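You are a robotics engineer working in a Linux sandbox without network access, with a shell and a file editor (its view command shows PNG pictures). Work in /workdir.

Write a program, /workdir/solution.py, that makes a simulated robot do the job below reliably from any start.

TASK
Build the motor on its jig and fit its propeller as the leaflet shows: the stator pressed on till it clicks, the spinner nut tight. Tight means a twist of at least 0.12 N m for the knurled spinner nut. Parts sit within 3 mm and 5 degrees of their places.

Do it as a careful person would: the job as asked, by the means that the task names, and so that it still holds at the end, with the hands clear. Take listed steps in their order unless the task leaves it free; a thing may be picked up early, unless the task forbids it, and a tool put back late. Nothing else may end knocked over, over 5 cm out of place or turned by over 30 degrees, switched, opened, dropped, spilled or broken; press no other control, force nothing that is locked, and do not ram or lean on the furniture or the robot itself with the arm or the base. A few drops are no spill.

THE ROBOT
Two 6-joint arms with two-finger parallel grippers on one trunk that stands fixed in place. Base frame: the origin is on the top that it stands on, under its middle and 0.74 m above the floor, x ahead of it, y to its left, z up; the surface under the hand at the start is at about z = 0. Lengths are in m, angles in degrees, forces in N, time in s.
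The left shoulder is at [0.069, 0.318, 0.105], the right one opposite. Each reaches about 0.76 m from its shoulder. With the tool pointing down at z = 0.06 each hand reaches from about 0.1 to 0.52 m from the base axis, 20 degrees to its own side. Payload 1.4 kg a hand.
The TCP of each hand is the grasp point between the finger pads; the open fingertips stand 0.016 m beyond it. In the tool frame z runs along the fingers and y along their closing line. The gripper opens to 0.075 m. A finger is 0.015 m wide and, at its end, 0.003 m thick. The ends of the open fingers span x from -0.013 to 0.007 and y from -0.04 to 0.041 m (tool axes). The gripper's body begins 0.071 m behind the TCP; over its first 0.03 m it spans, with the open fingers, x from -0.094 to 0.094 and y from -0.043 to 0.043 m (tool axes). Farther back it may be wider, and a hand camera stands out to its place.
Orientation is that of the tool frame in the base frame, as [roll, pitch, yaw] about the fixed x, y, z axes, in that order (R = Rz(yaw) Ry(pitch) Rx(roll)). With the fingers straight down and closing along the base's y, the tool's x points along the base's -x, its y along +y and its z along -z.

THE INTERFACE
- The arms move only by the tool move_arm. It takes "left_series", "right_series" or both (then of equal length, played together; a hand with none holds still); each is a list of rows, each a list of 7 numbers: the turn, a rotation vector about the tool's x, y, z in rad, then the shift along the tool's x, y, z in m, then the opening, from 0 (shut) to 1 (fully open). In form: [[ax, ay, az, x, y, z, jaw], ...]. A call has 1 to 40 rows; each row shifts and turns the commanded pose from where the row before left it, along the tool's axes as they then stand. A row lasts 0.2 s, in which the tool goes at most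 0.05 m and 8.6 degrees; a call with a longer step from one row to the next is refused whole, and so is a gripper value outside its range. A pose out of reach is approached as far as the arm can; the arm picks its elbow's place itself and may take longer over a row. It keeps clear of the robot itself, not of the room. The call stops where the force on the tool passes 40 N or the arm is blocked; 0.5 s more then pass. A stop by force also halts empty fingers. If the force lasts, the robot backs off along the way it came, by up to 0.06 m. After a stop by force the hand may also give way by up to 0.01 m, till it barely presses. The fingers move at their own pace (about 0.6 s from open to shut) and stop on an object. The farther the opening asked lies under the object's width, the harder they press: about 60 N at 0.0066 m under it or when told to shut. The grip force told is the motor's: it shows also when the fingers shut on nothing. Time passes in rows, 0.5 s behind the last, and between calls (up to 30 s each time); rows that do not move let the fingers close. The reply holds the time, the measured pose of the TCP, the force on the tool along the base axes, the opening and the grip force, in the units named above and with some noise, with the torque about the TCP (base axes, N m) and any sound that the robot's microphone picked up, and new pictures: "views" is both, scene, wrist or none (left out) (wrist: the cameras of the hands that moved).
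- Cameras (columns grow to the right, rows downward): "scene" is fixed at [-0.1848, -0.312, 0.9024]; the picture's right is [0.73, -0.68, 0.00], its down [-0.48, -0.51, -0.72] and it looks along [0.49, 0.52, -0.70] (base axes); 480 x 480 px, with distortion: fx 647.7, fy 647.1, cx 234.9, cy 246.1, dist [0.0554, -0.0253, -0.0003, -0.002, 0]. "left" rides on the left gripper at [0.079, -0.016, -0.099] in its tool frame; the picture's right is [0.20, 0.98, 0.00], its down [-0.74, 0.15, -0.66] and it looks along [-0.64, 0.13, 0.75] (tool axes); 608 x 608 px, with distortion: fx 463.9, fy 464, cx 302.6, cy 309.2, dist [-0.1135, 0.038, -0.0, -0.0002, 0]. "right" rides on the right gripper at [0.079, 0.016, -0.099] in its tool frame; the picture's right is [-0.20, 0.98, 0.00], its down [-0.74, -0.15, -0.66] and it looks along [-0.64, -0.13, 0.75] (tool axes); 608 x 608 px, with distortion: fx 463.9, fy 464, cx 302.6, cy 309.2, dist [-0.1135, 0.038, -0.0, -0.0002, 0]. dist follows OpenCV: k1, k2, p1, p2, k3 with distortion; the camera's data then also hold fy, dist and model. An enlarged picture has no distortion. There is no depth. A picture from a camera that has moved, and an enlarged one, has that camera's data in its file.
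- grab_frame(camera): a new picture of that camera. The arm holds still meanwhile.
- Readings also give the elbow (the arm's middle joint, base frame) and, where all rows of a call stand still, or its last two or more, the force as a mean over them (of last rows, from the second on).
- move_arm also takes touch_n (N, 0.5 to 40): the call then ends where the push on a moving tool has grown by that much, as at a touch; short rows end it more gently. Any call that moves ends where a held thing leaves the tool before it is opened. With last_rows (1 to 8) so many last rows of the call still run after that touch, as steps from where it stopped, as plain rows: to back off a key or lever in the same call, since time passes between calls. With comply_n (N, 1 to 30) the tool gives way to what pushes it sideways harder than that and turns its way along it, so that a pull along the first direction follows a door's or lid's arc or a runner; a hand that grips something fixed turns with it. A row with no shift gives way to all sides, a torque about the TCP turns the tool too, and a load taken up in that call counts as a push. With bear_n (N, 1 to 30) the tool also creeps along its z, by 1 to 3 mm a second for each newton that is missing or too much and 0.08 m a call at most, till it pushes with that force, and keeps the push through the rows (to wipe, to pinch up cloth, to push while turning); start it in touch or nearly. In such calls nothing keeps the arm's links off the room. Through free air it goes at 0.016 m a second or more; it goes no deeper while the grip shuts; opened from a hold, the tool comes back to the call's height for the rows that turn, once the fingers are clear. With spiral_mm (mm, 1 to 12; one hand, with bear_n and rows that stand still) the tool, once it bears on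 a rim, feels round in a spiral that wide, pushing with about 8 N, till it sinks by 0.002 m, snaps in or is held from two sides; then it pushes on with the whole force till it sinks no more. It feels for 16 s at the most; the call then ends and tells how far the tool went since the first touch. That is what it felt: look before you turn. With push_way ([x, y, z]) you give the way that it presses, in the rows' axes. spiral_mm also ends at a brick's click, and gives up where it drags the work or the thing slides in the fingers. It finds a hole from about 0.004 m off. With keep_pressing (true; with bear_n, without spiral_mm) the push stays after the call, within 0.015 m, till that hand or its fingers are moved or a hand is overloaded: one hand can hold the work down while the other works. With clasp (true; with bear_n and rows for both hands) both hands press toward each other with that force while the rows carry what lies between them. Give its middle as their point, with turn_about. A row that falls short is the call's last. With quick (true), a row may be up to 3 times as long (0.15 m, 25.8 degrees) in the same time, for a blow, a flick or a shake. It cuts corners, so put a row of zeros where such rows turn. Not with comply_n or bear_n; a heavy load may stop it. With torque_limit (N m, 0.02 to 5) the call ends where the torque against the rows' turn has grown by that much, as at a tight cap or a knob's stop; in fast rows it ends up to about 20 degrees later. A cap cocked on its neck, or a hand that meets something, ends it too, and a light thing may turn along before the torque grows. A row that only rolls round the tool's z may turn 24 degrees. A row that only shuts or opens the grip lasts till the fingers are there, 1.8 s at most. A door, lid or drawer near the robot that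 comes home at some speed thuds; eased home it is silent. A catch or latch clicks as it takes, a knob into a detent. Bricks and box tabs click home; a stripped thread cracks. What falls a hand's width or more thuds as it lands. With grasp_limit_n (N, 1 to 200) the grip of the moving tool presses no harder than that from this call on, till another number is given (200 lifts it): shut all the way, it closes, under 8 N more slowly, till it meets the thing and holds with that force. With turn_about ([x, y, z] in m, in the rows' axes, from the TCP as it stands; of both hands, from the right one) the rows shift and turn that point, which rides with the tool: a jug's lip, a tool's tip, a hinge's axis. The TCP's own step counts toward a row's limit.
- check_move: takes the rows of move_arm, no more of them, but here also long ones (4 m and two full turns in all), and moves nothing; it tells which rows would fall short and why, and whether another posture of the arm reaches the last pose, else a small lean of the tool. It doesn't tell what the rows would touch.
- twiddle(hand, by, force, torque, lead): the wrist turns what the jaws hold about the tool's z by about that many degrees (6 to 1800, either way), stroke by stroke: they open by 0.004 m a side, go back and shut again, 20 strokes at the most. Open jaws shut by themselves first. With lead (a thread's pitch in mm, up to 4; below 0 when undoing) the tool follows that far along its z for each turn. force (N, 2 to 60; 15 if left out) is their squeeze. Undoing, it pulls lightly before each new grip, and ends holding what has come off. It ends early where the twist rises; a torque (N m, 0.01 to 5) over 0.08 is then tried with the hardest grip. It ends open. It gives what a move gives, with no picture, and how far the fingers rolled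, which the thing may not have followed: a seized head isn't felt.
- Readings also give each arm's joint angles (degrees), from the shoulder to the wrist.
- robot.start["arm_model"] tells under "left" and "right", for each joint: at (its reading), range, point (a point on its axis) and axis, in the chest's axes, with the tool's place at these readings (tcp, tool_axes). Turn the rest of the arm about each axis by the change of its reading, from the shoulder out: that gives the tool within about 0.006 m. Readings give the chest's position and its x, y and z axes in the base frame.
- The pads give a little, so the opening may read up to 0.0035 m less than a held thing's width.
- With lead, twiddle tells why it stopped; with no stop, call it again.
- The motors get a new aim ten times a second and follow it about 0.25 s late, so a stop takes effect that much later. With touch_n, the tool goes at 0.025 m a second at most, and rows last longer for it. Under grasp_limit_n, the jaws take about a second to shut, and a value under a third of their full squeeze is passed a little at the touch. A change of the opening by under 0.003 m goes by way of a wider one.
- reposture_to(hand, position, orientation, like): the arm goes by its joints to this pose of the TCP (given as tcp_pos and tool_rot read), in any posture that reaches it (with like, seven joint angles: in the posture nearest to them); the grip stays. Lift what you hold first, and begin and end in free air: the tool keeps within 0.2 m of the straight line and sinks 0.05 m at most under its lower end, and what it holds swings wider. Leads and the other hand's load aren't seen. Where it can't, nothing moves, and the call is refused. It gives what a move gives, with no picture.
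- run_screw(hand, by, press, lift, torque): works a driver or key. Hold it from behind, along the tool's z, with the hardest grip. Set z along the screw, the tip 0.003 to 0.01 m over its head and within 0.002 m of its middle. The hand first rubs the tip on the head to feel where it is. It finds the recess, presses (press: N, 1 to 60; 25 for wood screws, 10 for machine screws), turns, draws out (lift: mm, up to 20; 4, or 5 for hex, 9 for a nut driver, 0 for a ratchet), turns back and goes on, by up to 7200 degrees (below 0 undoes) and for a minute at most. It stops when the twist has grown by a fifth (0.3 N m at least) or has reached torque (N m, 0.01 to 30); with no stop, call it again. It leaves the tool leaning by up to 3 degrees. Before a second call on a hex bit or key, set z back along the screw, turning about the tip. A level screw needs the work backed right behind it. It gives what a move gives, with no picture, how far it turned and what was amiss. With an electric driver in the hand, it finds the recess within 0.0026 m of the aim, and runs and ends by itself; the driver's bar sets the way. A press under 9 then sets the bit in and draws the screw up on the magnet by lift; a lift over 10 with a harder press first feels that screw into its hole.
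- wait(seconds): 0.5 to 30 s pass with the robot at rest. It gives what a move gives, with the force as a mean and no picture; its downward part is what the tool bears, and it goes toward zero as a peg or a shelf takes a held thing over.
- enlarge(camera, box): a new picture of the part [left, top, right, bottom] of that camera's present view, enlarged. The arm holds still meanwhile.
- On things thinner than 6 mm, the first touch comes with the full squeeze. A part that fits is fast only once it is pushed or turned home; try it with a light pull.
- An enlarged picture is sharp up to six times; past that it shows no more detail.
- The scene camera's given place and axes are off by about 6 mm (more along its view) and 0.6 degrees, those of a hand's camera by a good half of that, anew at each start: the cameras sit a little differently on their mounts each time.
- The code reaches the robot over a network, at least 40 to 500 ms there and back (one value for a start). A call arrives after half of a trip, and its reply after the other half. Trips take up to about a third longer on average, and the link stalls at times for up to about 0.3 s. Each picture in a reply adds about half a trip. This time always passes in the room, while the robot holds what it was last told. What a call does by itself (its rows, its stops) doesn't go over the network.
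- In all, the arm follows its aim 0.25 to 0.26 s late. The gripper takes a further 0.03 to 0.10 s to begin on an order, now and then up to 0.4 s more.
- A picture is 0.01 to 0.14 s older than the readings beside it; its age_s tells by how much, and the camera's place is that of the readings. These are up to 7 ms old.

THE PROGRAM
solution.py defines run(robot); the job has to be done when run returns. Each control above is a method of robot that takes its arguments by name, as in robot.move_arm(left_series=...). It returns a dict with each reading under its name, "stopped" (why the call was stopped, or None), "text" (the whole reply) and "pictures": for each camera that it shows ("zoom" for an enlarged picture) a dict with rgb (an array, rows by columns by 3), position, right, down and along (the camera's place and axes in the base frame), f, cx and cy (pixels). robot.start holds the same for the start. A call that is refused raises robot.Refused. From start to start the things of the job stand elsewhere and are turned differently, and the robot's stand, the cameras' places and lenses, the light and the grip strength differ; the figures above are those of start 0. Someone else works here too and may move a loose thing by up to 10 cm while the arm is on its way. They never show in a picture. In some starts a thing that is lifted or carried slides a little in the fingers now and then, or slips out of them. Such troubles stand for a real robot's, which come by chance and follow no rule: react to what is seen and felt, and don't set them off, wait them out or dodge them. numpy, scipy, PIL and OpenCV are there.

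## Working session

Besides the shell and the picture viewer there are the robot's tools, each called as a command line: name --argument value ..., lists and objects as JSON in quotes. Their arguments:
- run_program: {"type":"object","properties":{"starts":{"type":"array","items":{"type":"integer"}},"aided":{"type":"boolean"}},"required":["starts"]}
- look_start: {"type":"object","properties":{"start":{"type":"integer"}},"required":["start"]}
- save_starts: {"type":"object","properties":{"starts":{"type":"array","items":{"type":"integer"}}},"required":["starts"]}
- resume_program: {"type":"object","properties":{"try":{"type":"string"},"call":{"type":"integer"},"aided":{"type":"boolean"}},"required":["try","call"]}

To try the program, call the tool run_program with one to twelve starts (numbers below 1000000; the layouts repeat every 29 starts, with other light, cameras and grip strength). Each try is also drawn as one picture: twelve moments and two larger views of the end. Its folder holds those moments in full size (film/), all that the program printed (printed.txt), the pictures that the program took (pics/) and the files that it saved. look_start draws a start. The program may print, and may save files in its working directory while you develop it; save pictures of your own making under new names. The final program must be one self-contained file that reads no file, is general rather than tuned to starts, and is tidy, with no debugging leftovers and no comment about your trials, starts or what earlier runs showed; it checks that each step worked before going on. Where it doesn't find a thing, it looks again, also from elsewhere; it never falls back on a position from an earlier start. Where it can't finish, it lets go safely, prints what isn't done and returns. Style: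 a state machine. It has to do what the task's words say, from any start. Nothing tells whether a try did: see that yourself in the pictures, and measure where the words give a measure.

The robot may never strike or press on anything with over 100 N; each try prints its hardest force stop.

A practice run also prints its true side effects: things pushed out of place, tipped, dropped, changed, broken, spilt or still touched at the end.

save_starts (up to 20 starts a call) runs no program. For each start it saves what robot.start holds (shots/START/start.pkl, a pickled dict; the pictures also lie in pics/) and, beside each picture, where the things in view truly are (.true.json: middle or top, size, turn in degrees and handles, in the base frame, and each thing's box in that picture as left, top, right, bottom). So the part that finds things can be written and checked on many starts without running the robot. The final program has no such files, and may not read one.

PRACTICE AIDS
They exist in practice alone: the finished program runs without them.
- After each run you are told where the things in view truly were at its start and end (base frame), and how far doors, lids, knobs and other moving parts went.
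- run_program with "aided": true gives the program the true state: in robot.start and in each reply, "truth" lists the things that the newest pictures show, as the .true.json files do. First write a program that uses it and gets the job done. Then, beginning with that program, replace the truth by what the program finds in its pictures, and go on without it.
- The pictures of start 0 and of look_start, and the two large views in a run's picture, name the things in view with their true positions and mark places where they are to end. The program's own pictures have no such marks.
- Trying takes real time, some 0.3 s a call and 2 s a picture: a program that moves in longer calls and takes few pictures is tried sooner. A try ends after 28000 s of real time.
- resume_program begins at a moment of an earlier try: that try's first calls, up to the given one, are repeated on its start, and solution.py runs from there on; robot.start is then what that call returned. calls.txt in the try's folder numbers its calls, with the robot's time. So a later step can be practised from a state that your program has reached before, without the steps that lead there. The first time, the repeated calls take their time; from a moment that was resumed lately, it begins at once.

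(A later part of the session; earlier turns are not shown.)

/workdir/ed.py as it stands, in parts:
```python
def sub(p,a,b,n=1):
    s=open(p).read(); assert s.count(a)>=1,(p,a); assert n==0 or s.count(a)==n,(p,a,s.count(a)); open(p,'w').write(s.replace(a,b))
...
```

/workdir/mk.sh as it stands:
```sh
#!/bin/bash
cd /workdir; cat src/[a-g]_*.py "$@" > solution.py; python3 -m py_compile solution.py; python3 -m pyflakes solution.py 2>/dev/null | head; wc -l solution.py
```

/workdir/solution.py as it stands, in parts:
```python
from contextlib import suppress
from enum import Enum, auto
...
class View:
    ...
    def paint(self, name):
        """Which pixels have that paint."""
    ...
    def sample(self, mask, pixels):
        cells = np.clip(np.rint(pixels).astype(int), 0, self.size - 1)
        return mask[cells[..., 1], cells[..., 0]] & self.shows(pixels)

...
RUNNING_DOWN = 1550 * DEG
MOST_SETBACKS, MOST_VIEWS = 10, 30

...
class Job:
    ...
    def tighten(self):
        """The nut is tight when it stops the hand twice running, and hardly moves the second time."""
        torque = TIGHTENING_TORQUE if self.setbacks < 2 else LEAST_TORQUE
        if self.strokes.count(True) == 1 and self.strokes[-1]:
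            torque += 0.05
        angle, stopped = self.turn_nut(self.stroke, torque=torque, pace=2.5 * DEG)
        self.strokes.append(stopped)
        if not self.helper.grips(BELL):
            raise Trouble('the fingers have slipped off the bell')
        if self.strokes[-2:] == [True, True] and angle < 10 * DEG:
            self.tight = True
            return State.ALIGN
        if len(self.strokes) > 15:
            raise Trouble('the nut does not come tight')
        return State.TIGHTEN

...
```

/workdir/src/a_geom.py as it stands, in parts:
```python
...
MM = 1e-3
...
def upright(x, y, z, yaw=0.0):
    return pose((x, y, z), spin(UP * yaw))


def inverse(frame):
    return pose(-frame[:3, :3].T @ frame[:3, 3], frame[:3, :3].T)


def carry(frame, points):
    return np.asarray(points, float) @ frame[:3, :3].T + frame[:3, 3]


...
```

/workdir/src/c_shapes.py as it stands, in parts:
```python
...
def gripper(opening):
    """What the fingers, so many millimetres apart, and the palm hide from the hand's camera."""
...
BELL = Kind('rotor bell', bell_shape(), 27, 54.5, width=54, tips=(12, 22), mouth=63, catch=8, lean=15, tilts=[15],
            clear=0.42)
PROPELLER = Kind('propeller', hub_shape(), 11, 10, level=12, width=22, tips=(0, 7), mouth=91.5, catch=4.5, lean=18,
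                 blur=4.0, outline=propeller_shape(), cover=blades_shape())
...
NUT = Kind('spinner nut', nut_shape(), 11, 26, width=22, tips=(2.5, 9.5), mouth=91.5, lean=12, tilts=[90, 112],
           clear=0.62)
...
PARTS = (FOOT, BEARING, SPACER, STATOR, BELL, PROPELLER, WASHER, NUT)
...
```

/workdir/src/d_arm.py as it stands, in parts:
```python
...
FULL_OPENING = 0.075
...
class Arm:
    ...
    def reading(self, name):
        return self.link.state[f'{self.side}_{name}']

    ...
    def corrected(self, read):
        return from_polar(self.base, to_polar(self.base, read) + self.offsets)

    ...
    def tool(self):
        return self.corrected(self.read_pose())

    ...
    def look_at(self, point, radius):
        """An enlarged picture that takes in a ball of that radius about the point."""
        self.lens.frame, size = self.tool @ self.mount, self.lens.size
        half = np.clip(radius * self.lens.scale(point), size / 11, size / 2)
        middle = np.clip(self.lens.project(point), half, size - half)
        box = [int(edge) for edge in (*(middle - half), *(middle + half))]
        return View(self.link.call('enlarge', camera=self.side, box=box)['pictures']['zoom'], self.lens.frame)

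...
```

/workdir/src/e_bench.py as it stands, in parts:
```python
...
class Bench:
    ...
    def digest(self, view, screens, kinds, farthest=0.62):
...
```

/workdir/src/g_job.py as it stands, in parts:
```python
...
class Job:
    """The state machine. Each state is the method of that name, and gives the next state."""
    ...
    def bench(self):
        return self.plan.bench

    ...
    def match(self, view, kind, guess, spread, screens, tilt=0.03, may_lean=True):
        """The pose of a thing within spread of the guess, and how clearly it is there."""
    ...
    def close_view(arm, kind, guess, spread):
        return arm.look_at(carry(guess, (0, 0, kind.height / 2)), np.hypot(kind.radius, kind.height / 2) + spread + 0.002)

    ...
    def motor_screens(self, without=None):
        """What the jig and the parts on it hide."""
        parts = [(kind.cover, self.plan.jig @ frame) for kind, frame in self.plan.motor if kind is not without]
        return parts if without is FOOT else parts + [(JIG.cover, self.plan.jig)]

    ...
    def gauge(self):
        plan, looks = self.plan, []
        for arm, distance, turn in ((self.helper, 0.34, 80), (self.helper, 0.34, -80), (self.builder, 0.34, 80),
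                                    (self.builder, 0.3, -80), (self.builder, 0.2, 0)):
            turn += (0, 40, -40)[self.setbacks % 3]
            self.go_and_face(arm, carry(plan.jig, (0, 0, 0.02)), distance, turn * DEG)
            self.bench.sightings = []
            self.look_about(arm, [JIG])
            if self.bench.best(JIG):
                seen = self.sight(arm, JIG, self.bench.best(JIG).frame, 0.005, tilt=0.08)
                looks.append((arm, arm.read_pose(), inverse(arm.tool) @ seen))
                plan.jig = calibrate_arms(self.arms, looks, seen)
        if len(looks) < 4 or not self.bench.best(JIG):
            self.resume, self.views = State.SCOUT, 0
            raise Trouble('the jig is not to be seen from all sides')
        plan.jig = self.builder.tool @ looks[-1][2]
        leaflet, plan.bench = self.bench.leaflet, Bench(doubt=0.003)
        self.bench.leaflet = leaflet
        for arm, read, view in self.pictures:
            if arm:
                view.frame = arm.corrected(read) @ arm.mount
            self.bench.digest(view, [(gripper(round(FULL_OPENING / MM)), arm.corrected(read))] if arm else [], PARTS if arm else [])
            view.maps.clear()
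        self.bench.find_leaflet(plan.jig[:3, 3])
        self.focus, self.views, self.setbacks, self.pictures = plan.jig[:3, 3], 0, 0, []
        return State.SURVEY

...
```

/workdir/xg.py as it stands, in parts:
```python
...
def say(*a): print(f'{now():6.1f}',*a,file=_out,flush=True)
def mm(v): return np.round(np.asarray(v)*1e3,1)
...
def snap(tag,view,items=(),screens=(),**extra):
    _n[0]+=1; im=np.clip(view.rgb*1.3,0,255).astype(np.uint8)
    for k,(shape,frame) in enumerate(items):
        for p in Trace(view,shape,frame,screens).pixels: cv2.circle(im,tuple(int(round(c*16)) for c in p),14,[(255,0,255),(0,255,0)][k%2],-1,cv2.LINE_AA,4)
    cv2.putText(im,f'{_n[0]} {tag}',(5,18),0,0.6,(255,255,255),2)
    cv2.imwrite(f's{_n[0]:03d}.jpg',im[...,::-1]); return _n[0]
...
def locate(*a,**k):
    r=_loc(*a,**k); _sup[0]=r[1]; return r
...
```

```bash
cd /workdir; cat src/b_vision.py
```

```text
# ---------------------------------------------------------------- pictures

CHANNELS = np.float32([[0.0, 0.0, 0.0], [1 / 3, 1 / 3, 1 / 3], [1.0, -1.0, 0.0], [0.5, 0.5, -1.0]])
ANY, LIGHT, WARM, YELLOW = 0, 1, 2, 3
BOTH, NEAR, FAR = 0, 1, -1
BINS = 16

# Ranges of redness, blueness and brightness, as logarithms and compared with the bench's mat.
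PAINTS = dict(
    mat=((-0.09, 0.09), (-0.05, 0.05), (-0.8, 0.55)),
    cream=((0.17, 0.42), (-0.16, 0.0), (-0.45, 0.9)),
    backdrop=((-0.09, 0.42), (-0.16, 0.05), (-0.6, 0.9)),
    steel=((0.11, 0.34), (-0.01, 0.12), (-1.0, 0.7)),
    black=((0.11, 0.38), (-0.04, 0.13), (-2.2, -0.4)),
    teal=((-1.2, -0.14), (-0.06, 0.14), (-1.6, 0.1)),
    seal=((0.38, 1.2), (-0.1, 0.08), (-1.3, 0.2)),
    red=((0.9, 2.6), (-0.3, 0.12), (-1.7, 0.1)),
    brass=((0.15, 0.58), (-1.2, -0.16), (-1.2, 0.4)),
    copper=((0.45, 1.3), (-0.9, -0.12), (-1.4, 0.2)))


class View:
    """A picture with its lens, placed by frame in whatever frame the caller works in."""

    def __init__(self, picture, frame=None):
        self.rgb = np.asarray(picture['rgb'])
        self.size = self.rgb.shape[0]
        self.focal = np.array([picture['f'], picture.get('fy', picture['f'])], float)
        self.centre = np.array([picture['cx'], picture['cy']], float) - 0.5
        self.dist = np.asarray(picture.get('dist', np.zeros(5)), float)
        if frame is None:
            axes = np.stack([picture['right'], picture['down'], picture['along']], axis=1)
            frame = pose(picture['position'], Rotation.from_matrix(axes).as_matrix())
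        self.frame = frame
        self.smooth = cv2.GaussianBlur(self.rgb.astype(np.float32), (0, 0), 0.9)
        self.maps, self.paints = {}, {}

    @property
    def eye(self):
        return self.frame[:3, 3]

    def project(self, points):
        local = (points - self.eye) @ self.frame[:3, :3]
        flat = np.clip(local[..., :2] / np.maximum(local[..., 2:], 1e-3), -3, 3)
        if self.dist.any():
            k1, k2, p1, p2 = self.dist[:4]
            x, y = flat[..., :1], flat[..., 1:]
            r2 = np.minimum(x * x + y * y, 1.2)
            flat = flat * (1 + r2 * (k1 + k2 * r2) + 2 * p1 * y + 2 * p2 * x) + r2 * np.array([p2, p1])
        return flat * self.focal + self.centre

    def rays(self, pixels):
        flat = (np.asarray(pixels, float) - self.centre) / self.focal
        flat = cv2.undistortPoints(flat.reshape(-1, 1, 2), np.eye(3), self.dist).reshape(flat.shape)
        return np.concatenate([flat, np.ones(flat.shape[:-1] + (1,))], -1) @ self.frame[:3, :3].T

    def on_plane(self, pixels, height):
        rays = self.rays(pixels)
        return self.eye + rays * ((height - self.eye[2]) / np.minimum(rays[..., 2:], -1e-3))

    def scale(self, point):
        """Pixels per metre at that point."""
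        return self.focal[0] / max((point - self.eye) @ self.frame[:3, 2], 0.02)

    def shows(self, pixels, margin=2):
        return np.all((pixels >= margin) & (pixels <= self.size - 1 - margin), axis=-1)

    def colours(self, pixels):
        grid = np.float32(pixels).reshape(-1, pixels.shape[-2], 2)
        out = cv2.remap(self.smooth, grid, None, cv2.INTER_LINEAR, borderMode=cv2.BORDER_REPLICATE)
        return out.reshape(pixels.shape[:-1] + (3,))

    def paint(self, name):
        """Which pixels have that paint."""
        if not self.paints:
            level = np.log(self.smooth + 8)
            tones = np.dstack([level[..., 0] - level[..., 1], level[..., 2] - level[..., 1], level.mean(2)])
            sample = tones[::4, ::4].reshape(-1, 3)
            sample = sample[(sample[:, 0] < -0.13) & (sample[:, 2] > 3.8)]
            mat = np.median(sample, axis=0) if len(sample) > 500 else np.full(3, 9.0)
            for paint, ranges in PAINTS.items():
                self.paints[paint] = cv2.inRange(tones, *(mat + np.transpose(ranges))) > 0
        return self.paints[name]

    def in_plain_sight(self, screens, border=8):
        """Which pixels look past the screens, with a border of so many pixels."""
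        ticks = np.arange(self.size // 4) * 4 + 1.5
        far = self.eye + self.rays(np.dstack(np.meshgrid(ticks, ticks)).reshape(-1, 2))
        hidden = np.uint8(hidden_by(screens, far, self.eye)).reshape(len(ticks), -1)
        hidden = cv2.dilate(hidden, np.ones((2 * (border // 4) + 1,) * 2, np.uint8))
        return cv2.resize(hidden, (self.size, self.size), interpolation=cv2.INTER_NEAREST) == 0

    def sample(self, mask, pixels):
        cells = np.clip(np.rint(pixels).astype(int), 0, self.size - 1)
        return mask[cells[..., 1], cells[..., 0]] & self.shows(pixels)

    def edge_maps(self, shrink):
        """For each channel and direction, how clearly an edge runs through each pixel."""
        if shrink not in self.maps:
            size = self.size // shrink
            small = cv2.resize(self.smooth[:size * shrink, :size * shrink], (size, size), interpolation=cv2.INTER_AREA)
            level = cv2.blur(small.mean(2), (5, 5)) + 25
            gx, gy = (cv2.Sobel(small, cv2.CV_32F, *way, scale=0.25) / level[..., None] for way in ((1, 0), (0, 1)))
            maps = np.zeros((len(CHANNELS), BINS, size, size), np.uint8)
            for k in range(BINS // 2):
                c, s = np.cos(2 * np.pi * k / BINS), np.sin(2 * np.pi * k / BINS)
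                across, along = np.float32(c) * gx + np.float32(s) * gy, np.float32(c) * gy - np.float32(s) * gx
                for channel in range(len(CHANNELS)):
                    step, slant = response(across, channel), np.abs(response(along, channel))
                    for index, signed in ((k, step), (k + BINS // 2, step if channel == ANY else -step)):
                        clear = np.maximum(signed - 1.5 * slant, 0)
                        maps[channel, index] = 255 * clear / (clear + 0.05)
            self.maps[shrink] = maps
        return self.maps[shrink]


def response(change, channel):
    if channel == ANY:
        return np.sqrt(np.einsum('...i,...i->...', change, change) / 2)
    return change @ CHANNELS[channel]


# ---------------------------------------------------------------- shapes

class Barrel:
    """An upright solid or hollow cylinder that hides what lies behind it."""

    def __init__(self, outer, bottom, top, inner=0.0, at=(0.0, 0.0)):
        self.outer, self.bottom, self.top, self.inner = outer * MM, bottom * MM, top * MM, inner * MM
        self.at = np.array([*at, 0.0]) * MM

    def hides(self, points, eye):
        start, way = points - self.at, eye - points
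        rise = np.where(np.abs(way[:, 2]) < 1e-9, 1e-9, way[:, 2])
        cuts = np.sort([(self.bottom - start[:, 2]) / rise, (self.top - start[:, 2]) / rise], axis=0)
        first, last = np.maximum(cuts[0], 0), np.minimum(cuts[1], 1)
        start, way = start[:, :2], way[:, :2]
        nearest = np.clip(-(start * way).sum(1) / ((way * way).sum(1) + 1e-12), first, last)
        radii = [np.linalg.norm(start + way * t[:, None], axis=1) for t in (nearest, first, last)]
        return (last > first) & (radii[0] < self.outer) & (np.maximum(radii[1], radii[2]) > self.inner)

    def gap(self, points):
        """About how far each point is from it; below zero inside."""
        aside = np.hypot(points[..., 0] - self.at[0], points[..., 1] - self.at[1]) - self.outer
        return np.maximum(aside, points[..., 2] - self.top)


class Hull:
    """A convex solid that hides what lies behind it."""

    def __init__(self, corners):
        self.planes = np.unique(np.round(ConvexHull(np.asarray(corners, float) * MM).equations, 7), axis=0)

    def hides(self, points, eye):
        height = points @ self.planes[:, :3].T + self.planes[:, 3]
        rate = (eye - points) @ self.planes[:, :3].T
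        cut = -height / np.where(np.abs(rate) < 1e-12, 1e-12, rate)
        return np.where(rate < 0, cut, 0).max(1).clip(0) < np.where(rate >= 0, cut, 1).min(1).clip(None, 1)

    def gap(self, points):
        return (points @ self.planes[:, :3].T + self.planes[:, 3]).max(-1)


class Raised:
    """The solids of a shape, raised by some millimetres."""

    def __init__(self, shape, lift):
        self.shape, self.lift = shape, UP * lift * MM

    def hides(self, points, eye):
        return self.shape.hides(points - self.lift, eye - self.lift)


def block(xs, ys, zs):
    return Hull([(x, y, z) for x in xs for y in ys for z in zs])


def ring(radius, height, count, phase=0):
    angle = phase * DEG + np.arange(count) * 2 * np.pi / count
    return np.stack([radius * np.cos(angle), radius * np.sin(angle), height + 0 * angle], axis=1)


class Shape:
    """The edges, solids and coloured faces of a thing. It is built in millimetres.

    An edge's channel names what is stronger on its inner side; below zero, on its outer side.
    An edge marked NEAR or FAR counts only where its outer side faces toward or away from the eye.
    """

    def __init__(self, pitch, symmetry=0.0):
        self.pitch, self.symmetry = pitch, symmetry
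        self.edges, self.flanks, self.solids, self.faces = [], [], [], []

    def edge(self, points, tangents, outward, channel, weight, side=BOTH):
        rows = np.broadcast_arrays(points * MM, tangents, outward, np.array([[channel, weight, side]]))
        self.edges.append(np.concatenate(rows, axis=1))
        return self

    def circle(self, radius, height, channel=ANY, at=(0.0, 0.0), arc=(0, 360), weight=1.0, side=BOTH):
        span = (arc[1] - arc[0]) * DEG
        count = int(max(radius * span / self.pitch, 2 * span))
        angle = arc[0] * DEG + span * (np.arange(count) + 0.5) / count
        outward = np.stack([np.cos(angle), np.sin(angle), 0 * angle], axis=1)
        return self.edge(outward * radius + (*at, height), np.cross(UP, outward), outward, channel, weight, side)

    def line(self, start, end, channel=ANY, outward=None, weight=1.0, side=BOTH):
        start, end = np.array(start, float), np.array(end, float)
        count = int(max(np.linalg.norm(end - start) / self.pitch, 2))
        points = start + (end - start) * ((np.arange(count) + 0.5) / count)[:, None]
        tangent = unit(end - start)
        outward = np.cross(tangent, UP) if outward is None else outward
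        return self.edge(points, tangent, outward, channel, weight, side)

    def outline(self, corners, height, channel=ANY, weight=1.0, side=BOTH):
        for start, end in zip(corners, [*corners[1:], corners[0]]):
            self.line((*start, height), (*end, height), channel, weight=weight, side=side)
        return self

    def flank(self, low, high, channel=ANY, at=(0.0, 0.0), weight=1.0):
        """The two sides of a cone or cylinder between two (radius, height) pairs."""
        self.flanks.append((np.array([low, high]) * MM, np.array([*at, 0.0]) * MM, channel, weight))
        return self

    def solid(self, *solids):
        self.solids += solids
        return self

    def band(self, paint, share, radius, height):
        """At least that share of a circle about its axis has the paint."""
        self.faces.append((paint, share, ring(radius, height, 10) * MM, False))
        return self

    def patches(self, paint, share, points):
        """At least that share of the points, which turn with the thing, have the paint."""
        self.faces.append((paint, share, np.array(points) * MM, True))
        return self

    def include(self, other, lift):
        """Take over the edges and solids of another shape, raised by lift."""
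        self.edges += [rows + np.eye(12)[2] * lift * MM for rows in other.edges]
        self.flanks += [(ends + (0, lift * MM), *rest) for ends, *rest in other.flanks]
        return self.solid(Raised(other, lift))

    @cached_property
    def radius(self):
        return max(np.hypot(rows[:, 0], rows[:, 1]).max() for rows in self.edges)

    @cached_property
    def turns(self):
        """Turns about its axis that make it look different."""
        step = min(4 * MM / self.radius, 6 * DEG)
        return np.linspace(0, self.symmetry * DEG, max(int(self.symmetry * DEG / step), 1), endpoint=False)

    def hides(self, points, eye):
        hidden = np.zeros(len(points), bool)
        for solid in self.solids:
            hidden |= solid.hides(points, eye)
        return hidden

    def edges_from(self, eye):
        """Rows of point, tangent, outward way, channel and weight, with the flanks as seen from eye."""
        rows = list(self.edges)
        for ((r0, z0), (r1, z1)), at, channel, weight in self.flanks:
            offset = eye - at
            apart = (r0 + (r1 - r0) * (offset[2] - z0) / (z1 - z0)) / max(np.hypot(offset[0], offset[1]), 1e-6)
            if abs(apart) < 0.95:
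                count = int(max((z1 - z0) / MM / self.pitch, 2))
                along = ((np.arange(count) + 0.5) / count)[:, None]
                for angle in np.arctan2(offset[1], offset[0]) + np.arccos(apart) * np.array([-1, 1]):
                    outward = np.array([np.cos(angle), np.sin(angle), 0.0])
                    start, end = at + outward * r0 + UP * z0, at + outward * r1 + UP * z1
                    parts = start + (end - start) * along, unit(end - start), outward, np.array([channel, weight, BOTH])
                    rows.append(np.concatenate(np.broadcast_arrays(*parts), axis=1))
        rows = np.concatenate(rows)
        return rows[rows[:, 11] * (unit(eye - rows[:, :3]) * rows[:, 6:9]).sum(1) >= 0]


def hidden_by(screens, points, eye):
    """Which points are out of sight behind the (shape, frame) pairs."""
    hidden = np.zeros(len(points), bool)
    for shape, frame in screens:
        back = inverse(frame)
        hidden |= shape.hides(carry(back, points), carry(back, eye))
    return hidden


class Trace:
    """The edge points of a shape that a view should show, and how they lie in the picture."""

    def __init__(self, view, shape, frame, screens=(), margin=3):
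        rows = shape.edges_from(carry(inverse(frame), view.eye))
        points = carry(frame, rows[:, :3])
        pixels = view.project(points)
        lifted = points + 0.4 * MM * unit(view.eye - points)
        facing = ~hidden_by([(shape, frame)], lifted, view.eye)
        keep = facing & view.shows(pixels, margin) & ~hidden_by(screens, lifted, view.eye)
        self.share = rows[keep, 10].sum() / max(rows[facing, 10].sum(), 1e-6)
        rows, self.points, self.pixels = rows[keep], points[keep], pixels[keep]
        self.local, self.channel, self.weight = rows[:, :3], rows[:, 9].astype(int), rows[:, 10]
        self.along = unit(view.project(self.points + 1e-5 * rows[:, 3:6] @ frame[:3, :3].T) - self.pixels)
        outward = view.project(self.points + 1e-5 * rows[:, 6:9] @ frame[:3, :3].T) - self.pixels
        normal = self.along[:, ::-1] * (1, -1)
        flip = ((normal * outward).sum(1) > 0) == (self.channel >= 0)
        self.normal = np.where(flip[:, None], -normal, normal)
        self.channel = np.abs(self.channel)

    def search(self, view, reach):
        """Offset in pixels along each normal to the likeliest edge within reach, and its clearness."""
        stride = max(1.0, reach / 10)
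        steps = np.arange(-np.ceil(reach / stride) - 2, np.ceil(reach / stride) + 3) * stride
        line = self.pixels[:, None] + self.normal[:, None] * steps[None, :, None]
        profile = sum(view.colours(line + side * self.along[:, None]) for side in (-1.5, 0, 1.5)) / 3
        change = (profile[:, 2:] - profile[:, :-2]) / (profile.mean((1, 2)) + 25)[:, None, None]
        strength = np.zeros(change.shape[:2])
        for channel in np.unique(self.channel):
            strength[self.channel == channel] = response(change[self.channel == channel], channel)
        before, middle, after = strength[:, :-2], strength[:, 1:-1], strength[:, 2:]
        peak = (middle >= before) & (middle > after) & (middle > 0.012)
        offsets = steps[2:-2] + stride * 0.5 * (after - before) / np.maximum(2 * middle - before - after, 1e-6)
        clear = np.where(peak, middle / (np.abs(middle) + 0.05), 0)
        best = (clear * np.exp(-0.5 * (np.clip(offsets / reach, -9, 9) / 0.7) ** 2)).argmax(1)
        rows = np.arange(len(best))
        return np.where(peak[rows, best], offsets[rows, best], 0), clear[rows, best]


def scan(view, shape, frames, offsets, screens=(), grain=1.0 * MM, count=1):
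    """Try each frame at each offset against the picture's edges; gives the best few that lie apart."""
    shrink = int(np.clip(round(grain * view.scale(frames[0][:3, 3])), 1, 16))
    maps, table = view.edge_maps(shrink), np.zeros((len(frames), len(offsets)))
    for row, frame in zip(table, frames):
        trace = Trace(view, shape, frame, screens, margin=-20)
        if len(trace.points) < 12:
            continue
        pick = np.unique(np.linspace(0, len(trace.points) - 1, 140).astype(int))
        way = np.round(np.arctan2(trace.normal[pick, 1], trace.normal[pick, 0]) * BINS / (2 * np.pi)).astype(int) % BINS
        pixels = view.project(np.float32(trace.points[pick][None] + offsets[:, None]))
        cells = np.clip(((pixels + 0.5) / shrink).astype(int), 0, maps.shape[-1] - 1)
        found = maps[trace.channel[pick], way, cells[..., 1], cells[..., 0]] * view.shows(pixels)
        row[:] = found @ trace.weight[pick] / (255 * trace.weight[pick].sum())
    best, spots = [], view.project(frames[0][:3, 3] + offsets)
    for _ in range(count):
        row, column = np.unravel_index(table.argmax(), table.shape)
        best.append(shifted(frames[row], offsets[column]))
        table[row, np.linalg.norm(spots - spots[column], axis=1) < 1.6 * shrink] = 0
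    return best


def lattice(reach, step, heights=(0.0,)):
    ticks = np.arange(-np.ceil(reach / step), np.ceil(reach / step) + 1) * step
    return np.array([(x, y, z) for x in ticks for y in ticks for z in heights if np.hypot(x, y) <= reach + step])


def nudged(frame, step):
    return pose(frame[:3, 3] + step[:3], spin(step[3:]) @ frame[:3, :3])


def fit(views, shape, frame, slack, screens=(), reach=1.5 * MM, prior=None):
    """Move frame till the shape's edges lie on the pictures' edges.

    slack is how far it is expected to differ from prior: three shifts and three turns.
    Gives the frame, how well its visible edges were found (0 to 1), and the share that is visible.
    """
    prior = frame if prior is None else prior
    stiffness = 1 / np.asarray(slack, float) ** 2
    support = share = 0.0
    for shrink in (1.0, 1.0, 0.7, 0.5, 0.35, 0.25, 0.2):
        rows = []
        for view in views:
            trace = Trace(view, shape, frame, screens)
            if len(trace.points) >= 8:
                span = max(reach * shrink * view.scale(frame[:3, 3]), 2.5)
                offsets, clear = trace.search(view, span)
                rows.append((view, trace, trace.pixels + trace.normal * offsets[:, None], clear, span))
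        if not rows:
            return frame, 0.0, 0.0
        for _ in range(3):
            drift = np.concatenate([frame[:3, 3] - prior[:3, 3], spin_vector(frame[:3, :3] @ prior[:3, :3].T)])
            normal, pull, found = np.diag(stiffness), -stiffness * drift, []
            for view, trace, targets, clear, span in rows:
                points = carry(frame, trace.local)
                pixels = view.project(points)
                miss = ((targets - pixels) * trace.normal).sum(1)
                slope = ((view.project(points + 1e-5 * np.eye(3)[:, None]) - pixels) * trace.normal).sum(2).T / 1e-5
                slope = np.concatenate([slope, np.cross(points - frame[:3, 3], slope)], axis=1)
                weight = trace.weight * clear / (1 + (miss / (0.3 * span)) ** 2) ** 2
                weight = weight * min(1.0, 60 / len(miss)) / (0.25 * span) ** 2
                normal, pull = normal + (slope.T * weight) @ slope, pull + (slope.T * weight) @ miss
                close = np.exp(-0.5 * (miss / max(0.15 * MM * view.scale(frame[:3, 3]), 0.8)) ** 2)
                found.append(np.average(close * np.minimum(2 * clear, 1), weights=trace.weight))
            frame = nudged(frame, np.linalg.solve(normal, pull))
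        support, share = float(np.mean(found)), max(row[1].share for row in rows)
    return frame, support, share


def clearest(fits):
    return max(fits, key=lambda found: found[1])


def locate(view, shape, guesses, spread, slack, screens=()):
    """Search for the shape within spread of the guessed frames, then fit it."""
    origin = guesses[0][:3, 3]
    grain = float(np.clip(shape.radius / 25, spread / 16, max(spread / 16, 1.5 * MM)))
    rung = grain * np.linalg.norm(view.eye - origin) / shape.radius
    line, offsets = unit(view.eye - origin), lattice(spread, grain)
    if line[2] < 0.45:
        offsets = offsets @ turn_between(UP, line).T
    depths = np.outer(np.arange(-round(slack[2] / rung), round(slack[2] / rung) + 1) * rung, line)
    count = 3 if len(depths) == 1 else 2 if len(depths) == 3 else 1
    starts = [start for depth in depths for start in scan(view, shape, guesses, offsets + depth, screens, grain, count)]
    return clearest(fit([view], shape, start, slack, screens, 1.5 * grain) for start in starts)


def locate_leaning(view, shape, guess, pivot, lean, spread, slack, screens=()):
    """Search for a shape that leans that far to any side, about a pivot that high on its axis."""
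    middle = carry(guess, (0, 0, pivot))
    flat = upright(*middle - UP * pivot, heading(guess))
    guesses = [swung(flat, middle, level_way(way * DEG) * lean) for way in range(0, 360, 30)]
    return locate(view, shape, guesses, spread, (*slack[:3], 0.2, 0.2, slack[5]), screens)


def locate_lying(view, shape, guess, pivot, lean, spread, screens=()):
    """Search for a round shape that has fallen over by that much and lies on the bench."""
    middle = view.on_plane(view.project(carry(guess, (0, 0, pivot))), shape.radius)
    guesses = [swung(pose(middle - UP * pivot), middle, level_way(way * DEG) * lean) for way in range(0, 360, 15)]
    slack = (0.006, 0.006, 0.003, 0.1, 0.1, 0.2)
    return fit([view], shape, locate(view, shape, guesses, spread, slack, screens)[0], slack, screens)


def spot(view, shape, level, plain, farthest, count=3):
    """Frames on that level where the plain part of the picture has the shape's paints, the likeliest first."""
    paint, _, points, _ = shape.faces[0]
    stride, top = 2 if shape.radius < 0.03 else 3, UP * points[0, 2]
    busy = cv2.blur(np.float32(view.paint(paint) & plain), (31, 31)) > 0.015
    if not busy[::stride, ::stride].any():
        return []
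    origins = view.on_plane(np.argwhere(busy[::stride, ::stride])[:, ::-1] * stride, level + top[2]) - top
    origins = origins[np.linalg.norm(origins - view.eye, axis=1) < farthest]
    yaws, scores, turned_yet = np.zeros(len(origins)), np.zeros(len(origins)), False
    for paint, least, points, turning in shape.faces:
        if turning and not turned_yet:
            yaws, turned_yet = np.tile(shape.turns, len(origins)), True
            origins, scores = np.repeat(origins, len(shape.turns), axis=0), np.repeat(scores, len(shape.turns))
        flat = np.exp(1j * yaws)[:, None] * (points[:, 0] + 1j * points[:, 1])
        pixels = view.project(origins[:, None] + np.dstack([flat.real, flat.imag, 0 * flat.real + points[:, 2]]))
        share = view.sample(view.paint(paint) & plain, pixels).sum(1) / np.maximum(view.sample(plain, pixels).sum(1), 0.7 * len(points))
        origins, yaws, scores = (values[share >= least] for values in (origins, yaws, scores + share))
    found = []
    while len(origins) and len(found) < count:
        apart = np.linalg.norm(origins - origins[scores.argmax()], axis=1)
        best = (apart < 0.004) & (scores > scores.max() - 0.05)
        found.append(upright(*origins[best].mean(0), yaws[scores.argmax()]))
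        origins, yaws, scores = (values[apart > min(shape.radius, 0.03) + 0.005] for values in (origins, yaws, scores))
    return found
```

```bash
cd /workdir; cp -r src old/src_v7; cat > e25.py <<'EOF'
exec(open('ed.py').read())
sub(G,"if len(self.strokes) > 15:","if len(self.strokes) > MOST_STROKES:")
sub(G,"MOST_SETBACKS, MOST_VIEWS = 10, 30","MOST_SETBACKS, MOST_VIEWS, MOST_STROKES = 10, 30, 25")
sub(B,"""            apart = (r0 + (r1 - r0) * (offset[2] - z0) / (z1 - z0)) / max(np.hypot(offset[0], offset[1]), 1e-6)
            if abs(apart) < 0.95:""","""            cosine = (r0 + (r1 - r0) * (offset[2] - z0) / (z1 - z0)) / max(np.hypot(offset[0], offset[1]), 1e-6)
            if abs(cosine) < 0.95:""")
sub(B,"np.arccos(apart) * np.array","np.arccos(cosine) * np.array")
sub(B,"""        share = view.sample(view.paint(paint) & plain, pixels).sum(1) / np.maximum(view.sample(plain, pixels).sum(1), 0.7 * len(points))
""","""        shown = np.maximum(view.sample(plain, pixels).sum(1), 0.7 * len(points))
        share = view.sample(view.paint(paint) & plain, pixels).sum(1) / shown
""")
sub(B,"""        apart = np.linalg.norm(origins - origins[scores.argmax()], axis=1)
        best = (apart < 0.004)""","""        away = np.linalg.norm(origins - origins[scores.argmax()], axis=1)
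        best = (away < 0.004)""")
sub(B,"values[apart > min(","values[away > min(")
sub(A,"from contextlib import suppress",'''"""Build the motor on its jig, fit its propeller, and tighten the spinner nut.

Things are found by their paint and then measured by fitting models of their edges to the pictures of
the hands' cameras. The arm nearer the jig builds; the other hands over what lies out of its reach,
and holds the rotor while the nut is tightened. The state machine is the class Job, at the end.
"""
from contextlib import suppress''')
EOF
python3 e25.py; ./mk.sh; awk 'length>130 {print FILENAME": "FNR": "length}' src/*.py
python3 - <<'EOF'
import re,ast
s=open('/workdir/solution.py').read()
t=ast.parse(s)
names=set()
for n in ast.walk(t):
    if isinstance(n,(ast.FunctionDef,ast.ClassDef)): names.add(n.name)
for n in t.body:
    if isinstance(n,ast.Assign):
        for x in ast.walk(n.targets[0]):
            if isinstance(x,ast.Name): names.add(x.id)
for n in ast.walk(t):
    if isinstance(n,ast.Attribute) and isinstance(n.ctx,ast.Store): names.add(n.attr)
for n in sorted(names):
    c=len(re.findall(r'\b'+n+r'\b',s))
    if c<2: print(n,c)
EOF
cat ed.py
```

```text
2514 solution.py
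src/g_job.py: 132: 132
src/g_job.py: 247: 132
src/g_job.py: 506: 134
src/g_job.py: 583: 131
src/g_job.py: 609: 135
align 1
brace 1
check 1
finish 1
gauge 1
inspect 1
recover 1
relay 1
scout 1
screw 1
survey 1
uncover 1
wake 1
def sub(p,a,b,n=1):
    s=open(p).read(); assert s.count(a)>=1,(p,a); assert n==0 or s.count(a)==n,(p,a,s.count(a)); open(p,'w').write(s.replace(a,b))
def between(p,a,b,new):
    s=open(p).read(); i=s.index(a); j=s.index(b,i) if b else len(s); open(p,'w').write(s[:i]+new+s[j:])
A,B,C,D,E,F,G=['/workdir/src/'+n for n in ('a_geom.py','b_vision.py','c_shapes.py','d_arm.py','e_bench.py','f_plan.py','g_job.py')]
X='/workdir/xg.py'
```

```bash
cd /workdir; cat > e26.py <<'EOF'
exec(open('ed.py').read())
sub(G,"""        return arm.look_at(carry(guess, (0, 0, kind.height / 2)), np.hypot(kind.radius, kind.height / 2) + spread + 0.002)""",
"""        radius = np.hypot(kind.radius, kind.height / 2) + spread + 0.002
        return arm.look_at(carry(guess, (0, 0, kind.height / 2)), radius)""") if 0 else None
EOF
for l in 132 247 506 583 609; do sed -n ${l}p src/g_job.py; done
cat >> xg.py <<'EOF'
_close=Job.close_on
def _close2(self,arm,kind,frame,axes,measure):
    last=[frame]
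    def m(*a,**k):
        last[0]=measure(*a,**k); last.append(arm.tool); return last[0]
    try: return _close(self,arm,kind,frame,axes,m)
    except Trouble:
        say('   MISSED w',mm(arm.reading('grip_width')),'part in tool before',mm((inverse(last[-1])@last[0])[:3,3]),'after',mm((inverse(arm.tool)@last[0])[:3,3]))
        snap('missed',Job.close_view(arm,kind,last[0],0.01)); raise
Job.close_on=_close2
EOF
```

```text
        frame, support, _ = locate(view, shape, guesses, 0.005, (0.004, 0.004, 0.002, 0.03, 0.03, 0.05), [*arm.screens(), *screens])
            self.bench.digest(view, [(gripper(round(FULL_OPENING / MM)), arm.corrected(read))] if arm else [], PARTS if arm else [])
            if kind is PROPELLER and kind.mouth - part[2, 3] < kind.catch and arm.tool[2, 3] - arm.aim[2, 3] > press - force + 0.0025:
        guess, screens = self.plan.jig @ dict(self.plan.motor)[BELL], [*arm.screens(), *self.motor_screens(BELL), (NUT.cover, nut)]
            frame, support = self.match(view, kind, start @ upright(0, 0, height), 0.002, screens, may_lean=height > kind.mouth - 0.01)
```

```bash
cd /workdir; cat > e26.py <<'EOF'
exec(open('ed.py').read())
sub(G,"""        frame, support, _ = locate(view, shape, guesses, 0.005, (0.004, 0.004, 0.002, 0.03, 0.03, 0.05), [*arm.screens(), *screens])
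""","""        slack = (0.004, 0.004, 0.002, 0.03, 0.03, 0.05)
        frame, support, _ = locate(view, shape, guesses, 0.005, slack, [*arm.screens(), *screens])
""")
sub(G,"""            if arm:
                view.frame = arm.corrected(read) @ arm.mount
            self.bench.digest(view, [(gripper(round(FULL_OPENING / MM)), arm.corrected(read))] if arm else [], PARTS if arm else [])
""","""            if arm:
                view.frame = arm.corrected(read) @ arm.mount
                self.bench.digest(view, [(gripper(round(FULL_OPENING / MM)), arm.corrected(read))], PARTS)
            else:
                self.bench.digest(view, [], [])
""")
sub(G,"""            if kind is PROPELLER and kind.mouth - part[2, 3] < kind.catch and arm.tool[2, 3] - arm.aim[2, 3] > press - force + 0.0025:
""","""            borne = arm.tool[2, 3] - arm.aim[2, 3] > press - force + 0.0025
            if kind is PROPELLER and borne and kind.mouth - part[2, 3] < kind.catch:
""")
sub(G,"""        guess, screens = self.plan.jig @ dict(self.plan.motor)[BELL], [*arm.screens(), *self.motor_screens(BELL), (NUT.cover, nut)]
""","""        guess = self.plan.jig @ dict(self.plan.motor)[BELL]
        screens = [*arm.screens(), *self.motor_screens(BELL), (NUT.cover, nut)]
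""")
sub(G,"""            frame, support = self.match(view, kind, start @ upright(0, 0, height), 0.002, screens, may_lean=height > kind.mouth - 0.01)
""","""            guess = start @ upright(0, 0, height)
            frame, support = self.match(view, kind, guess, 0.002, screens, may_lean=height > kind.mouth - 0.01)
""")
EOF
python3 e26.py; ./mk.sh xg.py
```

```text
2640 solution.py
```

run_program --starts '[116,128,130,131,132,133,134,135]'

```text
start 116: the program ran to its end; ended at 1080 s after 693 calls; force stops 0; side effects: none; picture: runs/044_start116/film.png
truly, at the start (base frame, m): motor foot middle [0.279, 0.699, 0.014], turned 156.0 degrees; ball bearing middle [0.368, 0.613, 0.017], turned -90.0 degrees; ball bearing middle [0.368, 0.509, 0.017], turned -90.0 degrees; brass spacer middle [0.368, 0.561, 0.018], turned -90.0 degrees; rotor bell middle [0.292, 0.454, 0.027], turned -116.0 degrees; black propeller middle [0.388, 0.03, 0.019], turned -90.0 degrees; red washer middle [0.368, 0.457, 0.017], turned -90.0 degrees; copper wound stator middle [0.218, 0.225, 0.007], turned -7.0 degrees; knurled spinner nut middle [0.467, 0.105, 0.013], turned 108.0 degrees; sticky notes middle [0.658, -0.17, 0.005], turned -78.0 degrees; ear defenders middle [0.618, 0.78, 0.041], turned -70.0 degrees
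truly, at the end (base frame, m): motor foot middle [0.328, 0.3, 0.049], turned 0.0 degrees; rotor bell middle [0.328, 0.301, 0.064], turned -58.0 degrees; black propeller middle [0.328, 0.301, 0.077], turned 91.0 degrees; red washer middle [0.328, 0.301, 0.084], turned -42.0 degrees; copper wound stator middle [0.328, 0.3, 0.053], turned 18.0 degrees; knurled spinner nut middle [0.328, 0.301, 0.1], turned -6.0 degrees; leaflet middle [0.614, 0.332, 0.133], turned -96.0 degrees
FIT: the left arm was stopped: stopped in row 18 (left hand): the held thing left the tool; the commanded pose is now the measured one
CHECK: the red washer is not to be seen on the motor
The motor is built and its nut is tight.

start 128: the program ran to its end; ended at 1011 s after 699 calls; force stops 0; side effects: none; picture: runs/044_start128/film.png
truly, at the start (base frame, m): motor foot middle [0.226, 0.574, 0.014], turned -36.0 degrees; ball bearing middle [0.368, 0.513, 0.017], turned -90.0 degrees; ball bearing middle [0.368, 0.409, 0.017], turned -90.0 degrees; brass spacer middle [0.368, 0.461, 0.018], turned -90.0 degrees; rotor bell middle [0.445, -0.006, 0.027], turned 91.0 degrees; black propeller middle [0.388, -0.07, 0.019], turned -90.0 degrees; red washer middle [0.368, 0.357, 0.017], turned -90.0 degrees; copper wound stator middle [0.228, 0.314, 0.007], turned 146.0 degrees; knurled spinner nut middle [0.19, -0.042, 0.013], turned 52.0 degrees; leaflet middle [0.604, 0.158, 0.133], turned -87.0 degrees; sticky notes middle [0.658, -0.27, 0.005], turned -78.0 degrees; ear defenders middle [0.618, 0.68, 0.041], turned -70.0 degrees
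truly, at the end (base frame, m): motor foot middle [0.328, 0.2, 0.049], turned -180.0 degrees; rotor bell middle [0.329, 0.201, 0.064], turned -169.0 degrees; black propeller middle [0.329, 0.201, 0.077], turned 91.0 degrees; red washer middle [0.329, 0.202, 0.084], turned -89.0 degrees; copper wound stator middle [0.328, 0.2, 0.053], turned 79.0 degrees; knurled spinner nut middle [0.329, 0.202, 0.1], turned -97.0 degrees; leaflet middle [0.604, 0.158, 0.133], turned -87.0 degrees
The motor is built and its nut is tight.

start 130: the program ran to its end; ended at 1102 s after 840 calls; force stops 0; side effects: none; picture: runs/044_start130/film.png
truly, at the start (base frame, m): motor foot middle [0.247, 0.181, 0.014], turned 178.0 degrees; ball bearing middle [0.37, 0.25, 0.012], turned -89.0 degrees; ball bearing middle [0.368, 0.159, 0.017], turned -90.0 degrees; brass spacer middle [0.368, 0.211, 0.018], turned -90.0 degrees; rotor bell middle [0.188, -0.051, 0.027], turned -176.0 degrees; black propeller middle [0.388, -0.32, 0.019], turned -90.0 degrees; red washer middle [0.368, 0.107, 0.017], turned -90.0 degrees; copper wound stator middle [0.42, -0.133, 0.007], turned -81.0 degrees; knurled spinner nut middle [0.339, -0.201, 0.013], turned 162.0 degrees; ear defenders middle [0.618, 0.43, 0.041], turned -70.0 degrees; leaflet middle [0.564, -0.116, 0.133], turned -90.0 degrees
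truly, at the end (base frame, m): motor foot middle [0.328, -0.05, 0.049], turned 180.0 degrees; rotor bell middle [0.328, -0.05, 0.064], turned 112.0 degrees; black propeller middle [0.327, -0.05, 0.077], turned -89.0 degrees; red washer middle [0.328, -0.05, 0.084], turned 147.0 degrees; copper wound stator middle [0.328, -0.05, 0.053], turned -32.0 degrees; knurled spinner nut middle [0.328, -0.05, 0.1], turned -116.0 degrees; ear defenders middle [0.618, 0.43, 0.041], turned -70.0 degrees; leaflet middle [0.564, -0.116, 0.133], turned -90.0 degrees
The motor is built and its nut is tight.

start 131: the program ran to its end; ended at 1066 s after 762 calls; force stops 0; side effects: none; picture: runs/044_start131/film.png
truly, at the start (base frame, m): motor foot middle [0.162, 0.478, 0.014], turned -179.0 degrees; ball bearing middle [0.318, 0.513, 0.017], turned -90.0 degrees; ball bearing middle [0.318, 0.409, 0.017], turned -90.0 degrees; brass spacer middle [0.318, 0.461, 0.018], turned -90.0 degrees; rotor bell middle [0.105, -0.03, 0.027], turned -161.0 degrees; black propeller middle [0.338, -0.07, 0.019], turned -90.0 degrees; red washer middle [0.318, 0.357, 0.017], turned -90.0 degrees; copper wound stator middle [0.14, 0.379, 0.007], turned -123.0 degrees; knurled spinner nut middle [0.401, 0.112, 0.013], turned -29.0 degrees; sticky notes middle [0.608, -0.27, 0.005], turned -78.0 degrees; ear defenders middle [0.568, 0.68, 0.041], turned -70.0 degrees; leaflet middle [0.555, 0.105, 0.133], turned -88.0 degrees
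truly, at the end (base frame, m): motor foot middle [0.278, 0.2, 0.049], turned 90.0 degrees; rotor bell middle [0.278, 0.201, 0.064], turned -91.0 degrees; black propeller middle [0.277, 0.201, 0.077], turned 91.0 degrees; red washer middle [0.277, 0.201, 0.084], turned 58.0 degrees; copper wound stator middle [0.278, 0.2, 0.053], turned -106.0 degrees; knurled spinner nut middle [0.278, 0.201, 0.1], turned 170.0 degrees; leaflet middle [0.555, 0.105, 0.133], turned -88.0 degrees; sticky notes middle [0.608, -0.27, 0.005], turned -78.0 degrees; ear defenders middle [0.568, 0.68, 0.041], turned -70.0 degrees
FIT: the left arm was stopped: stopped in row 11 (left hand): the held thing left the tool; the commanded pose is now the measured one
CHECK: the stator is not to be seen on the motor
The motor is built and its nut is tight.

start 132: the program ran to its end; ended at 1394 s after 1050 calls; force stops 0; side effects: none; picture: runs/044_start132/film.png
truly, at the start (base frame, m): motor foot middle [0.175, -0.054, 0.014], turned 170.0 degrees; ball bearing middle [0.368, 0.263, 0.017], turned -90.0 degrees; ball bearing middle [0.368, 0.159, 0.017], turned -90.0 degrees; brass spacer middle [0.368, 0.211, 0.018], turned -82.0 degrees; rotor bell middle [0.456, -0.242, 0.027], turned -165.0 degrees; black propeller middle [0.388, -0.32, 0.019], turned -90.0 degrees; red washer middle [0.368, 0.107, 0.017], turned -90.0 degrees; knurled spinner nut middle [0.23, -0.15, 0.013], turned 155.0 degrees; ear defenders middle [0.618, 0.43, 0.041], turned -70.0 degrees; leaflet middle [0.618, 0.06, 0.133], turned -76.0 degrees; sticky notes middle [0.658, -0.52, 0.005], turned -78.0 degrees
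truly, at the end (base frame, m): motor foot middle [0.328, -0.05, 0.049], turned 180.0 degrees; rotor bell middle [0.328, -0.049, 0.064], turned -37.0 degrees; black propeller middle [0.327, -0.049, 0.077], turned 91.0 degrees; red washer middle [0.327, -0.049, 0.084], turned 51.0 degrees; copper wound stator middle [0.328, -0.05, 0.053], turned -4.0 degrees; knurled spinner nut middle [0.327, -0.049, 0.1], turned 18.0 degrees
The motor is built and its nut is tight.

start 133: the program ran to its end; ended at 1020 s after 793 calls; force stops 0; side effects: none; picture: runs/044_start133/film.png
truly, at the start (base frame, m): motor foot middle [0.201, 0.159, 0.014], turned 77.0 degrees; ball bearing middle [0.368, 0.363, 0.017], turned -90.0 degrees; ball bearing middle [0.368, 0.259, 0.017], turned -90.0 degrees; brass spacer middle [0.368, 0.311, 0.018], turned -90.0 degrees; rotor bell middle [0.138, -0.012, 0.027], turned -131.0 degrees; black propeller middle [0.388, -0.22, 0.019], turned -90.0 degrees; red washer middle [0.371, 0.221, 0.012], turned -84.0 degrees; copper wound stator middle [0.278, -0.046, 0.007], turned 24.0 degrees; knurled spinner nut middle [0.232, -0.291, 0.013], turned -18.0 degrees; ear defenders middle [0.618, 0.53, 0.041], turned -70.0 degrees; sticky notes middle [0.658, -0.42, 0.005], turned -78.0 degrees; leaflet middle [0.578, 0.017, 0.133], turned -98.0 degrees
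truly, at the end (base frame, m): motor foot middle [0.328, 0.05, 0.049], turned 90.0 degrees; rotor bell middle [0.328, 0.051, 0.064], turned -65.0 degrees; black propeller middle [0.329, 0.051, 0.077], turned 90.0 degrees; red washer middle [0.328, 0.051, 0.084], turned -167.0 degrees; copper wound stator middle [0.328, 0.05, 0.053], turned 38.0 degrees; knurled spinner nut middle [0.328, 0.051, 0.1], turned -46.0 degrees; ear defenders middle [0.618, 0.53, 0.041], turned -70.0 degrees
FIT: the motor foot is not to be seen between the fingers
GRASP: the spinner nut is not to be seen where it should be
RELAY: the right arm was stopped: stopped in row 1 (right hand): the held thing left the tool; the commanded pose is now the measured one
The motor is built and its nut is tight.

start 134: the program ran to its end; ended at 740 s after 608 calls; force stops 0; side effects: none; picture: runs/044_start134/film.png
truly, at the start (base frame, m): motor foot middle [0.095, 0.564, 0.014], turned -3.0 degrees; ball bearing middle [0.368, 0.563, 0.017], turned -90.0 degrees; ball bearing middle [0.364, 0.476, 0.008], turned -87.0 degrees; brass spacer middle [0.368, 0.511, 0.018], turned -90.0 degrees; rotor bell middle [0.181, 0.067, 0.027], turned -26.0 degrees; black propeller middle [0.388, -0.02, 0.019], turned -90.0 degrees; red washer middle [0.368, 0.407, 0.017], turned -90.0 degrees; copper wound stator middle [0.194, 0.208, 0.007], turned -114.0 degrees; knurled spinner nut middle [0.447, 0.122, 0.013], turned -116.0 degrees; sticky notes middle [0.658, -0.22, 0.005], turned -78.0 degrees; ear defenders middle [0.618, 0.73, 0.041], turned -70.0 degrees
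truly, at the end (base frame, m): motor foot middle [0.328, 0.25, 0.049], turned 180.0 degrees; rotor bell middle [0.328, 0.251, 0.064], turned 132.0 degrees; black propeller middle [0.328, 0.251, 0.077], turned 91.0 degrees; red washer middle [0.327, 0.251, 0.084], turned -89.0 degrees; copper wound stator middle [0.328, 0.25, 0.053], turned -39.0 degrees; knurled spinner nut middle [0.328, 0.251, 0.1], turned 116.0 degrees; leaflet middle [0.618, 0.242, 0.133], turned -97.0 degrees
The motor is built and its nut is tight.

start 135: the program ran to its end; ended at 1117 s after 683 calls; force stops 0; side effects: none; picture: runs/044_start135/film.png
truly, at the start (base frame, m): motor foot middle [0.422, 0.486, 0.014], turned 109.0 degrees; ball bearing middle [0.318, 0.563, 0.017], turned -90.0 degrees; ball bearing middle [0.318, 0.459, 0.017], turned -87.0 degrees; brass spacer middle [0.318, 0.511, 0.018], turned -90.0 degrees; rotor bell middle [0.408, 0.274, 0.027], turned 158.0 degrees; black propeller middle [0.338, -0.02, 0.019], turned -90.0 degrees; red washer middle [0.322, 0.422, 0.012], turned -88.0 degrees; copper wound stator middle [0.161, 0.454, 0.007], turned -123.0 degrees; knurled spinner nut middle [0.189, -0.067, 0.013], turned 94.0 degrees; sticky notes middle [0.608, -0.22, 0.005], turned -78.0 degrees; ear defenders middle [0.568, 0.73, 0.041], turned -70.0 degrees
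truly, at the end (base frame, m): motor foot middle [0.278, 0.25, 0.049], turned 90.0 degrees; rotor bell middle [0.278, 0.25, 0.064], turned -115.0 degrees; black propeller middle [0.278, 0.25, 0.077], turned 91.0 degrees; red washer middle [0.278, 0.25, 0.084], turned -67.0 degrees; copper wound stator middle [0.278, 0.25, 0.053], turned 167.0 degrees; knurled spinner nut middle [0.278, 0.25, 0.1], turned -63.0 degrees; sticky notes middle [0.608, -0.22, 0.005], turned -78.0 degrees
FIT: the left arm was stopped: stopped in row 12 (left hand): the held thing left the tool; the commanded pose is now the measured one
CHECK: the motor foot is not to be seen on the motor
GRASP: the motor foot is not to be seen where it should be
The motor is built and its nut is tight.
```

```bash
cd /workdir; grep -H -E "TROUBLE|MISSED|NEARBLADE" runs/044_*/out.txt | cut -c1-200; for r in runs/044_*; do echo $r $(grep -c "== RELAY" $r/out.txt) $(grep -c "== TIGHTEN" $r/out.txt) $(grep -c "== SCREW" $r/out.txt) $(grep -c "== FIND" $r/out.txt) $(grep "route" $r/out.txt | awk '{for(i=1;i<=NF;i++) if($i=="crowd") print $(i+1)}' | sort -n | tail -1) $(tail -1 $r/out.txt); done
```

```text
runs/044_start116/out.txt: 581.4 !! TROUBLE FIT the left arm was stopped: stopped in row 18 (left hand): the held thing left the tool; the commanded pose is now the measured one 
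runs/044_start116/out.txt: 596.1 !! TROUBLE CHECK the red washer is not to be seen on the motor 
runs/044_start130/out.txt: 666.3    NEARBLADE left 8.6 at [119.7  46.7  62.8]
runs/044_start130/out.txt: 683.6    NEARBLADE right 10.9 at [122.3  41.8  39.5]
runs/044_start130/out.txt: 684.6    NEARBLADE right 10.9 at [122.3  41.8  39.5]
runs/044_start130/out.txt: 685.5    NEARBLADE right 9.2 at [120.8  43.1  29.5]
runs/044_start130/out.txt: 686.6    NEARBLADE right 9.2 at [120.9  43.5  30.4]
runs/044_start130/out.txt: 687.4    NEARBLADE right 9.0 at [121.1  43.1  29.8]
runs/044_start131/out.txt: 394.4 !! TROUBLE FIT the left arm was stopped: stopped in row 11 (left hand): the held thing left the tool; the commanded pose is now the measured one 
runs/044_start131/out.txt: 407.9 !! TROUBLE CHECK the stator is not to be seen on the motor 
runs/044_start132/out.txt: 675.0    NEARBLADE left 6.7 at [119.2  -1.2  37.6]
runs/044_start132/out.txt: 681.4    NEARBLADE left 10.9 at [119.3   1.2  33.7]
runs/044_start132/out.txt: 682.5    NEARBLADE left 8.1 at [119.    4.6  24.9]
runs/044_start133/out.txt: 140.5 !! TROUBLE FIT the motor foot is not to be seen between the fingers 
runs/044_start133/out.txt: 567.0 !! TROUBLE GRASP the spinner nut is not to be seen where it should be 
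runs/044_start133/out.txt: 616.9 !! TROUBLE RELAY the right arm was stopped: stopped in row 1 (right hand): the held thing left the tool; the commanded pose is now the measured one 
runs/044_start135/out.txt: 173.8 !! TROUBLE FIT the left arm was stopped: stopped in row 12 (left hand): the held thing left the tool; the commanded pose is now the measured one 
runs/044_start135/out.txt: 188.2 !! TROUBLE CHECK the motor foot is not to be seen on the motor 
runs/044_start135/out.txt: 218.5 !! TROUBLE GRASP the motor foot is not to be seen where it should be 
runs/044_start116 0 2 8 11 0.03 1079.5 END cpu 118 rss 582
runs/044_start128 0 3 8 9 0.02 1010.8 END cpu 136 rss 596
runs/044_start130 4 3 8 9 0.19 1102.4 END cpu 130 rss 596
runs/044_start131 1 3 8 11 0.41 1066.0 END cpu 132 rss 593
runs/044_start132 5 26 8 9 1.76 1393.4 END cpu 134 rss 596
runs/044_start133 2 3 9 14 0.02 1019.7 END cpu 135 rss 597
runs/044_start134 0 3 8 9 0.06 740.3 END cpu 102 rss 593
runs/044_start135 0 3 8 13 0.01 1117.3 END cpu 131 rss 593
```

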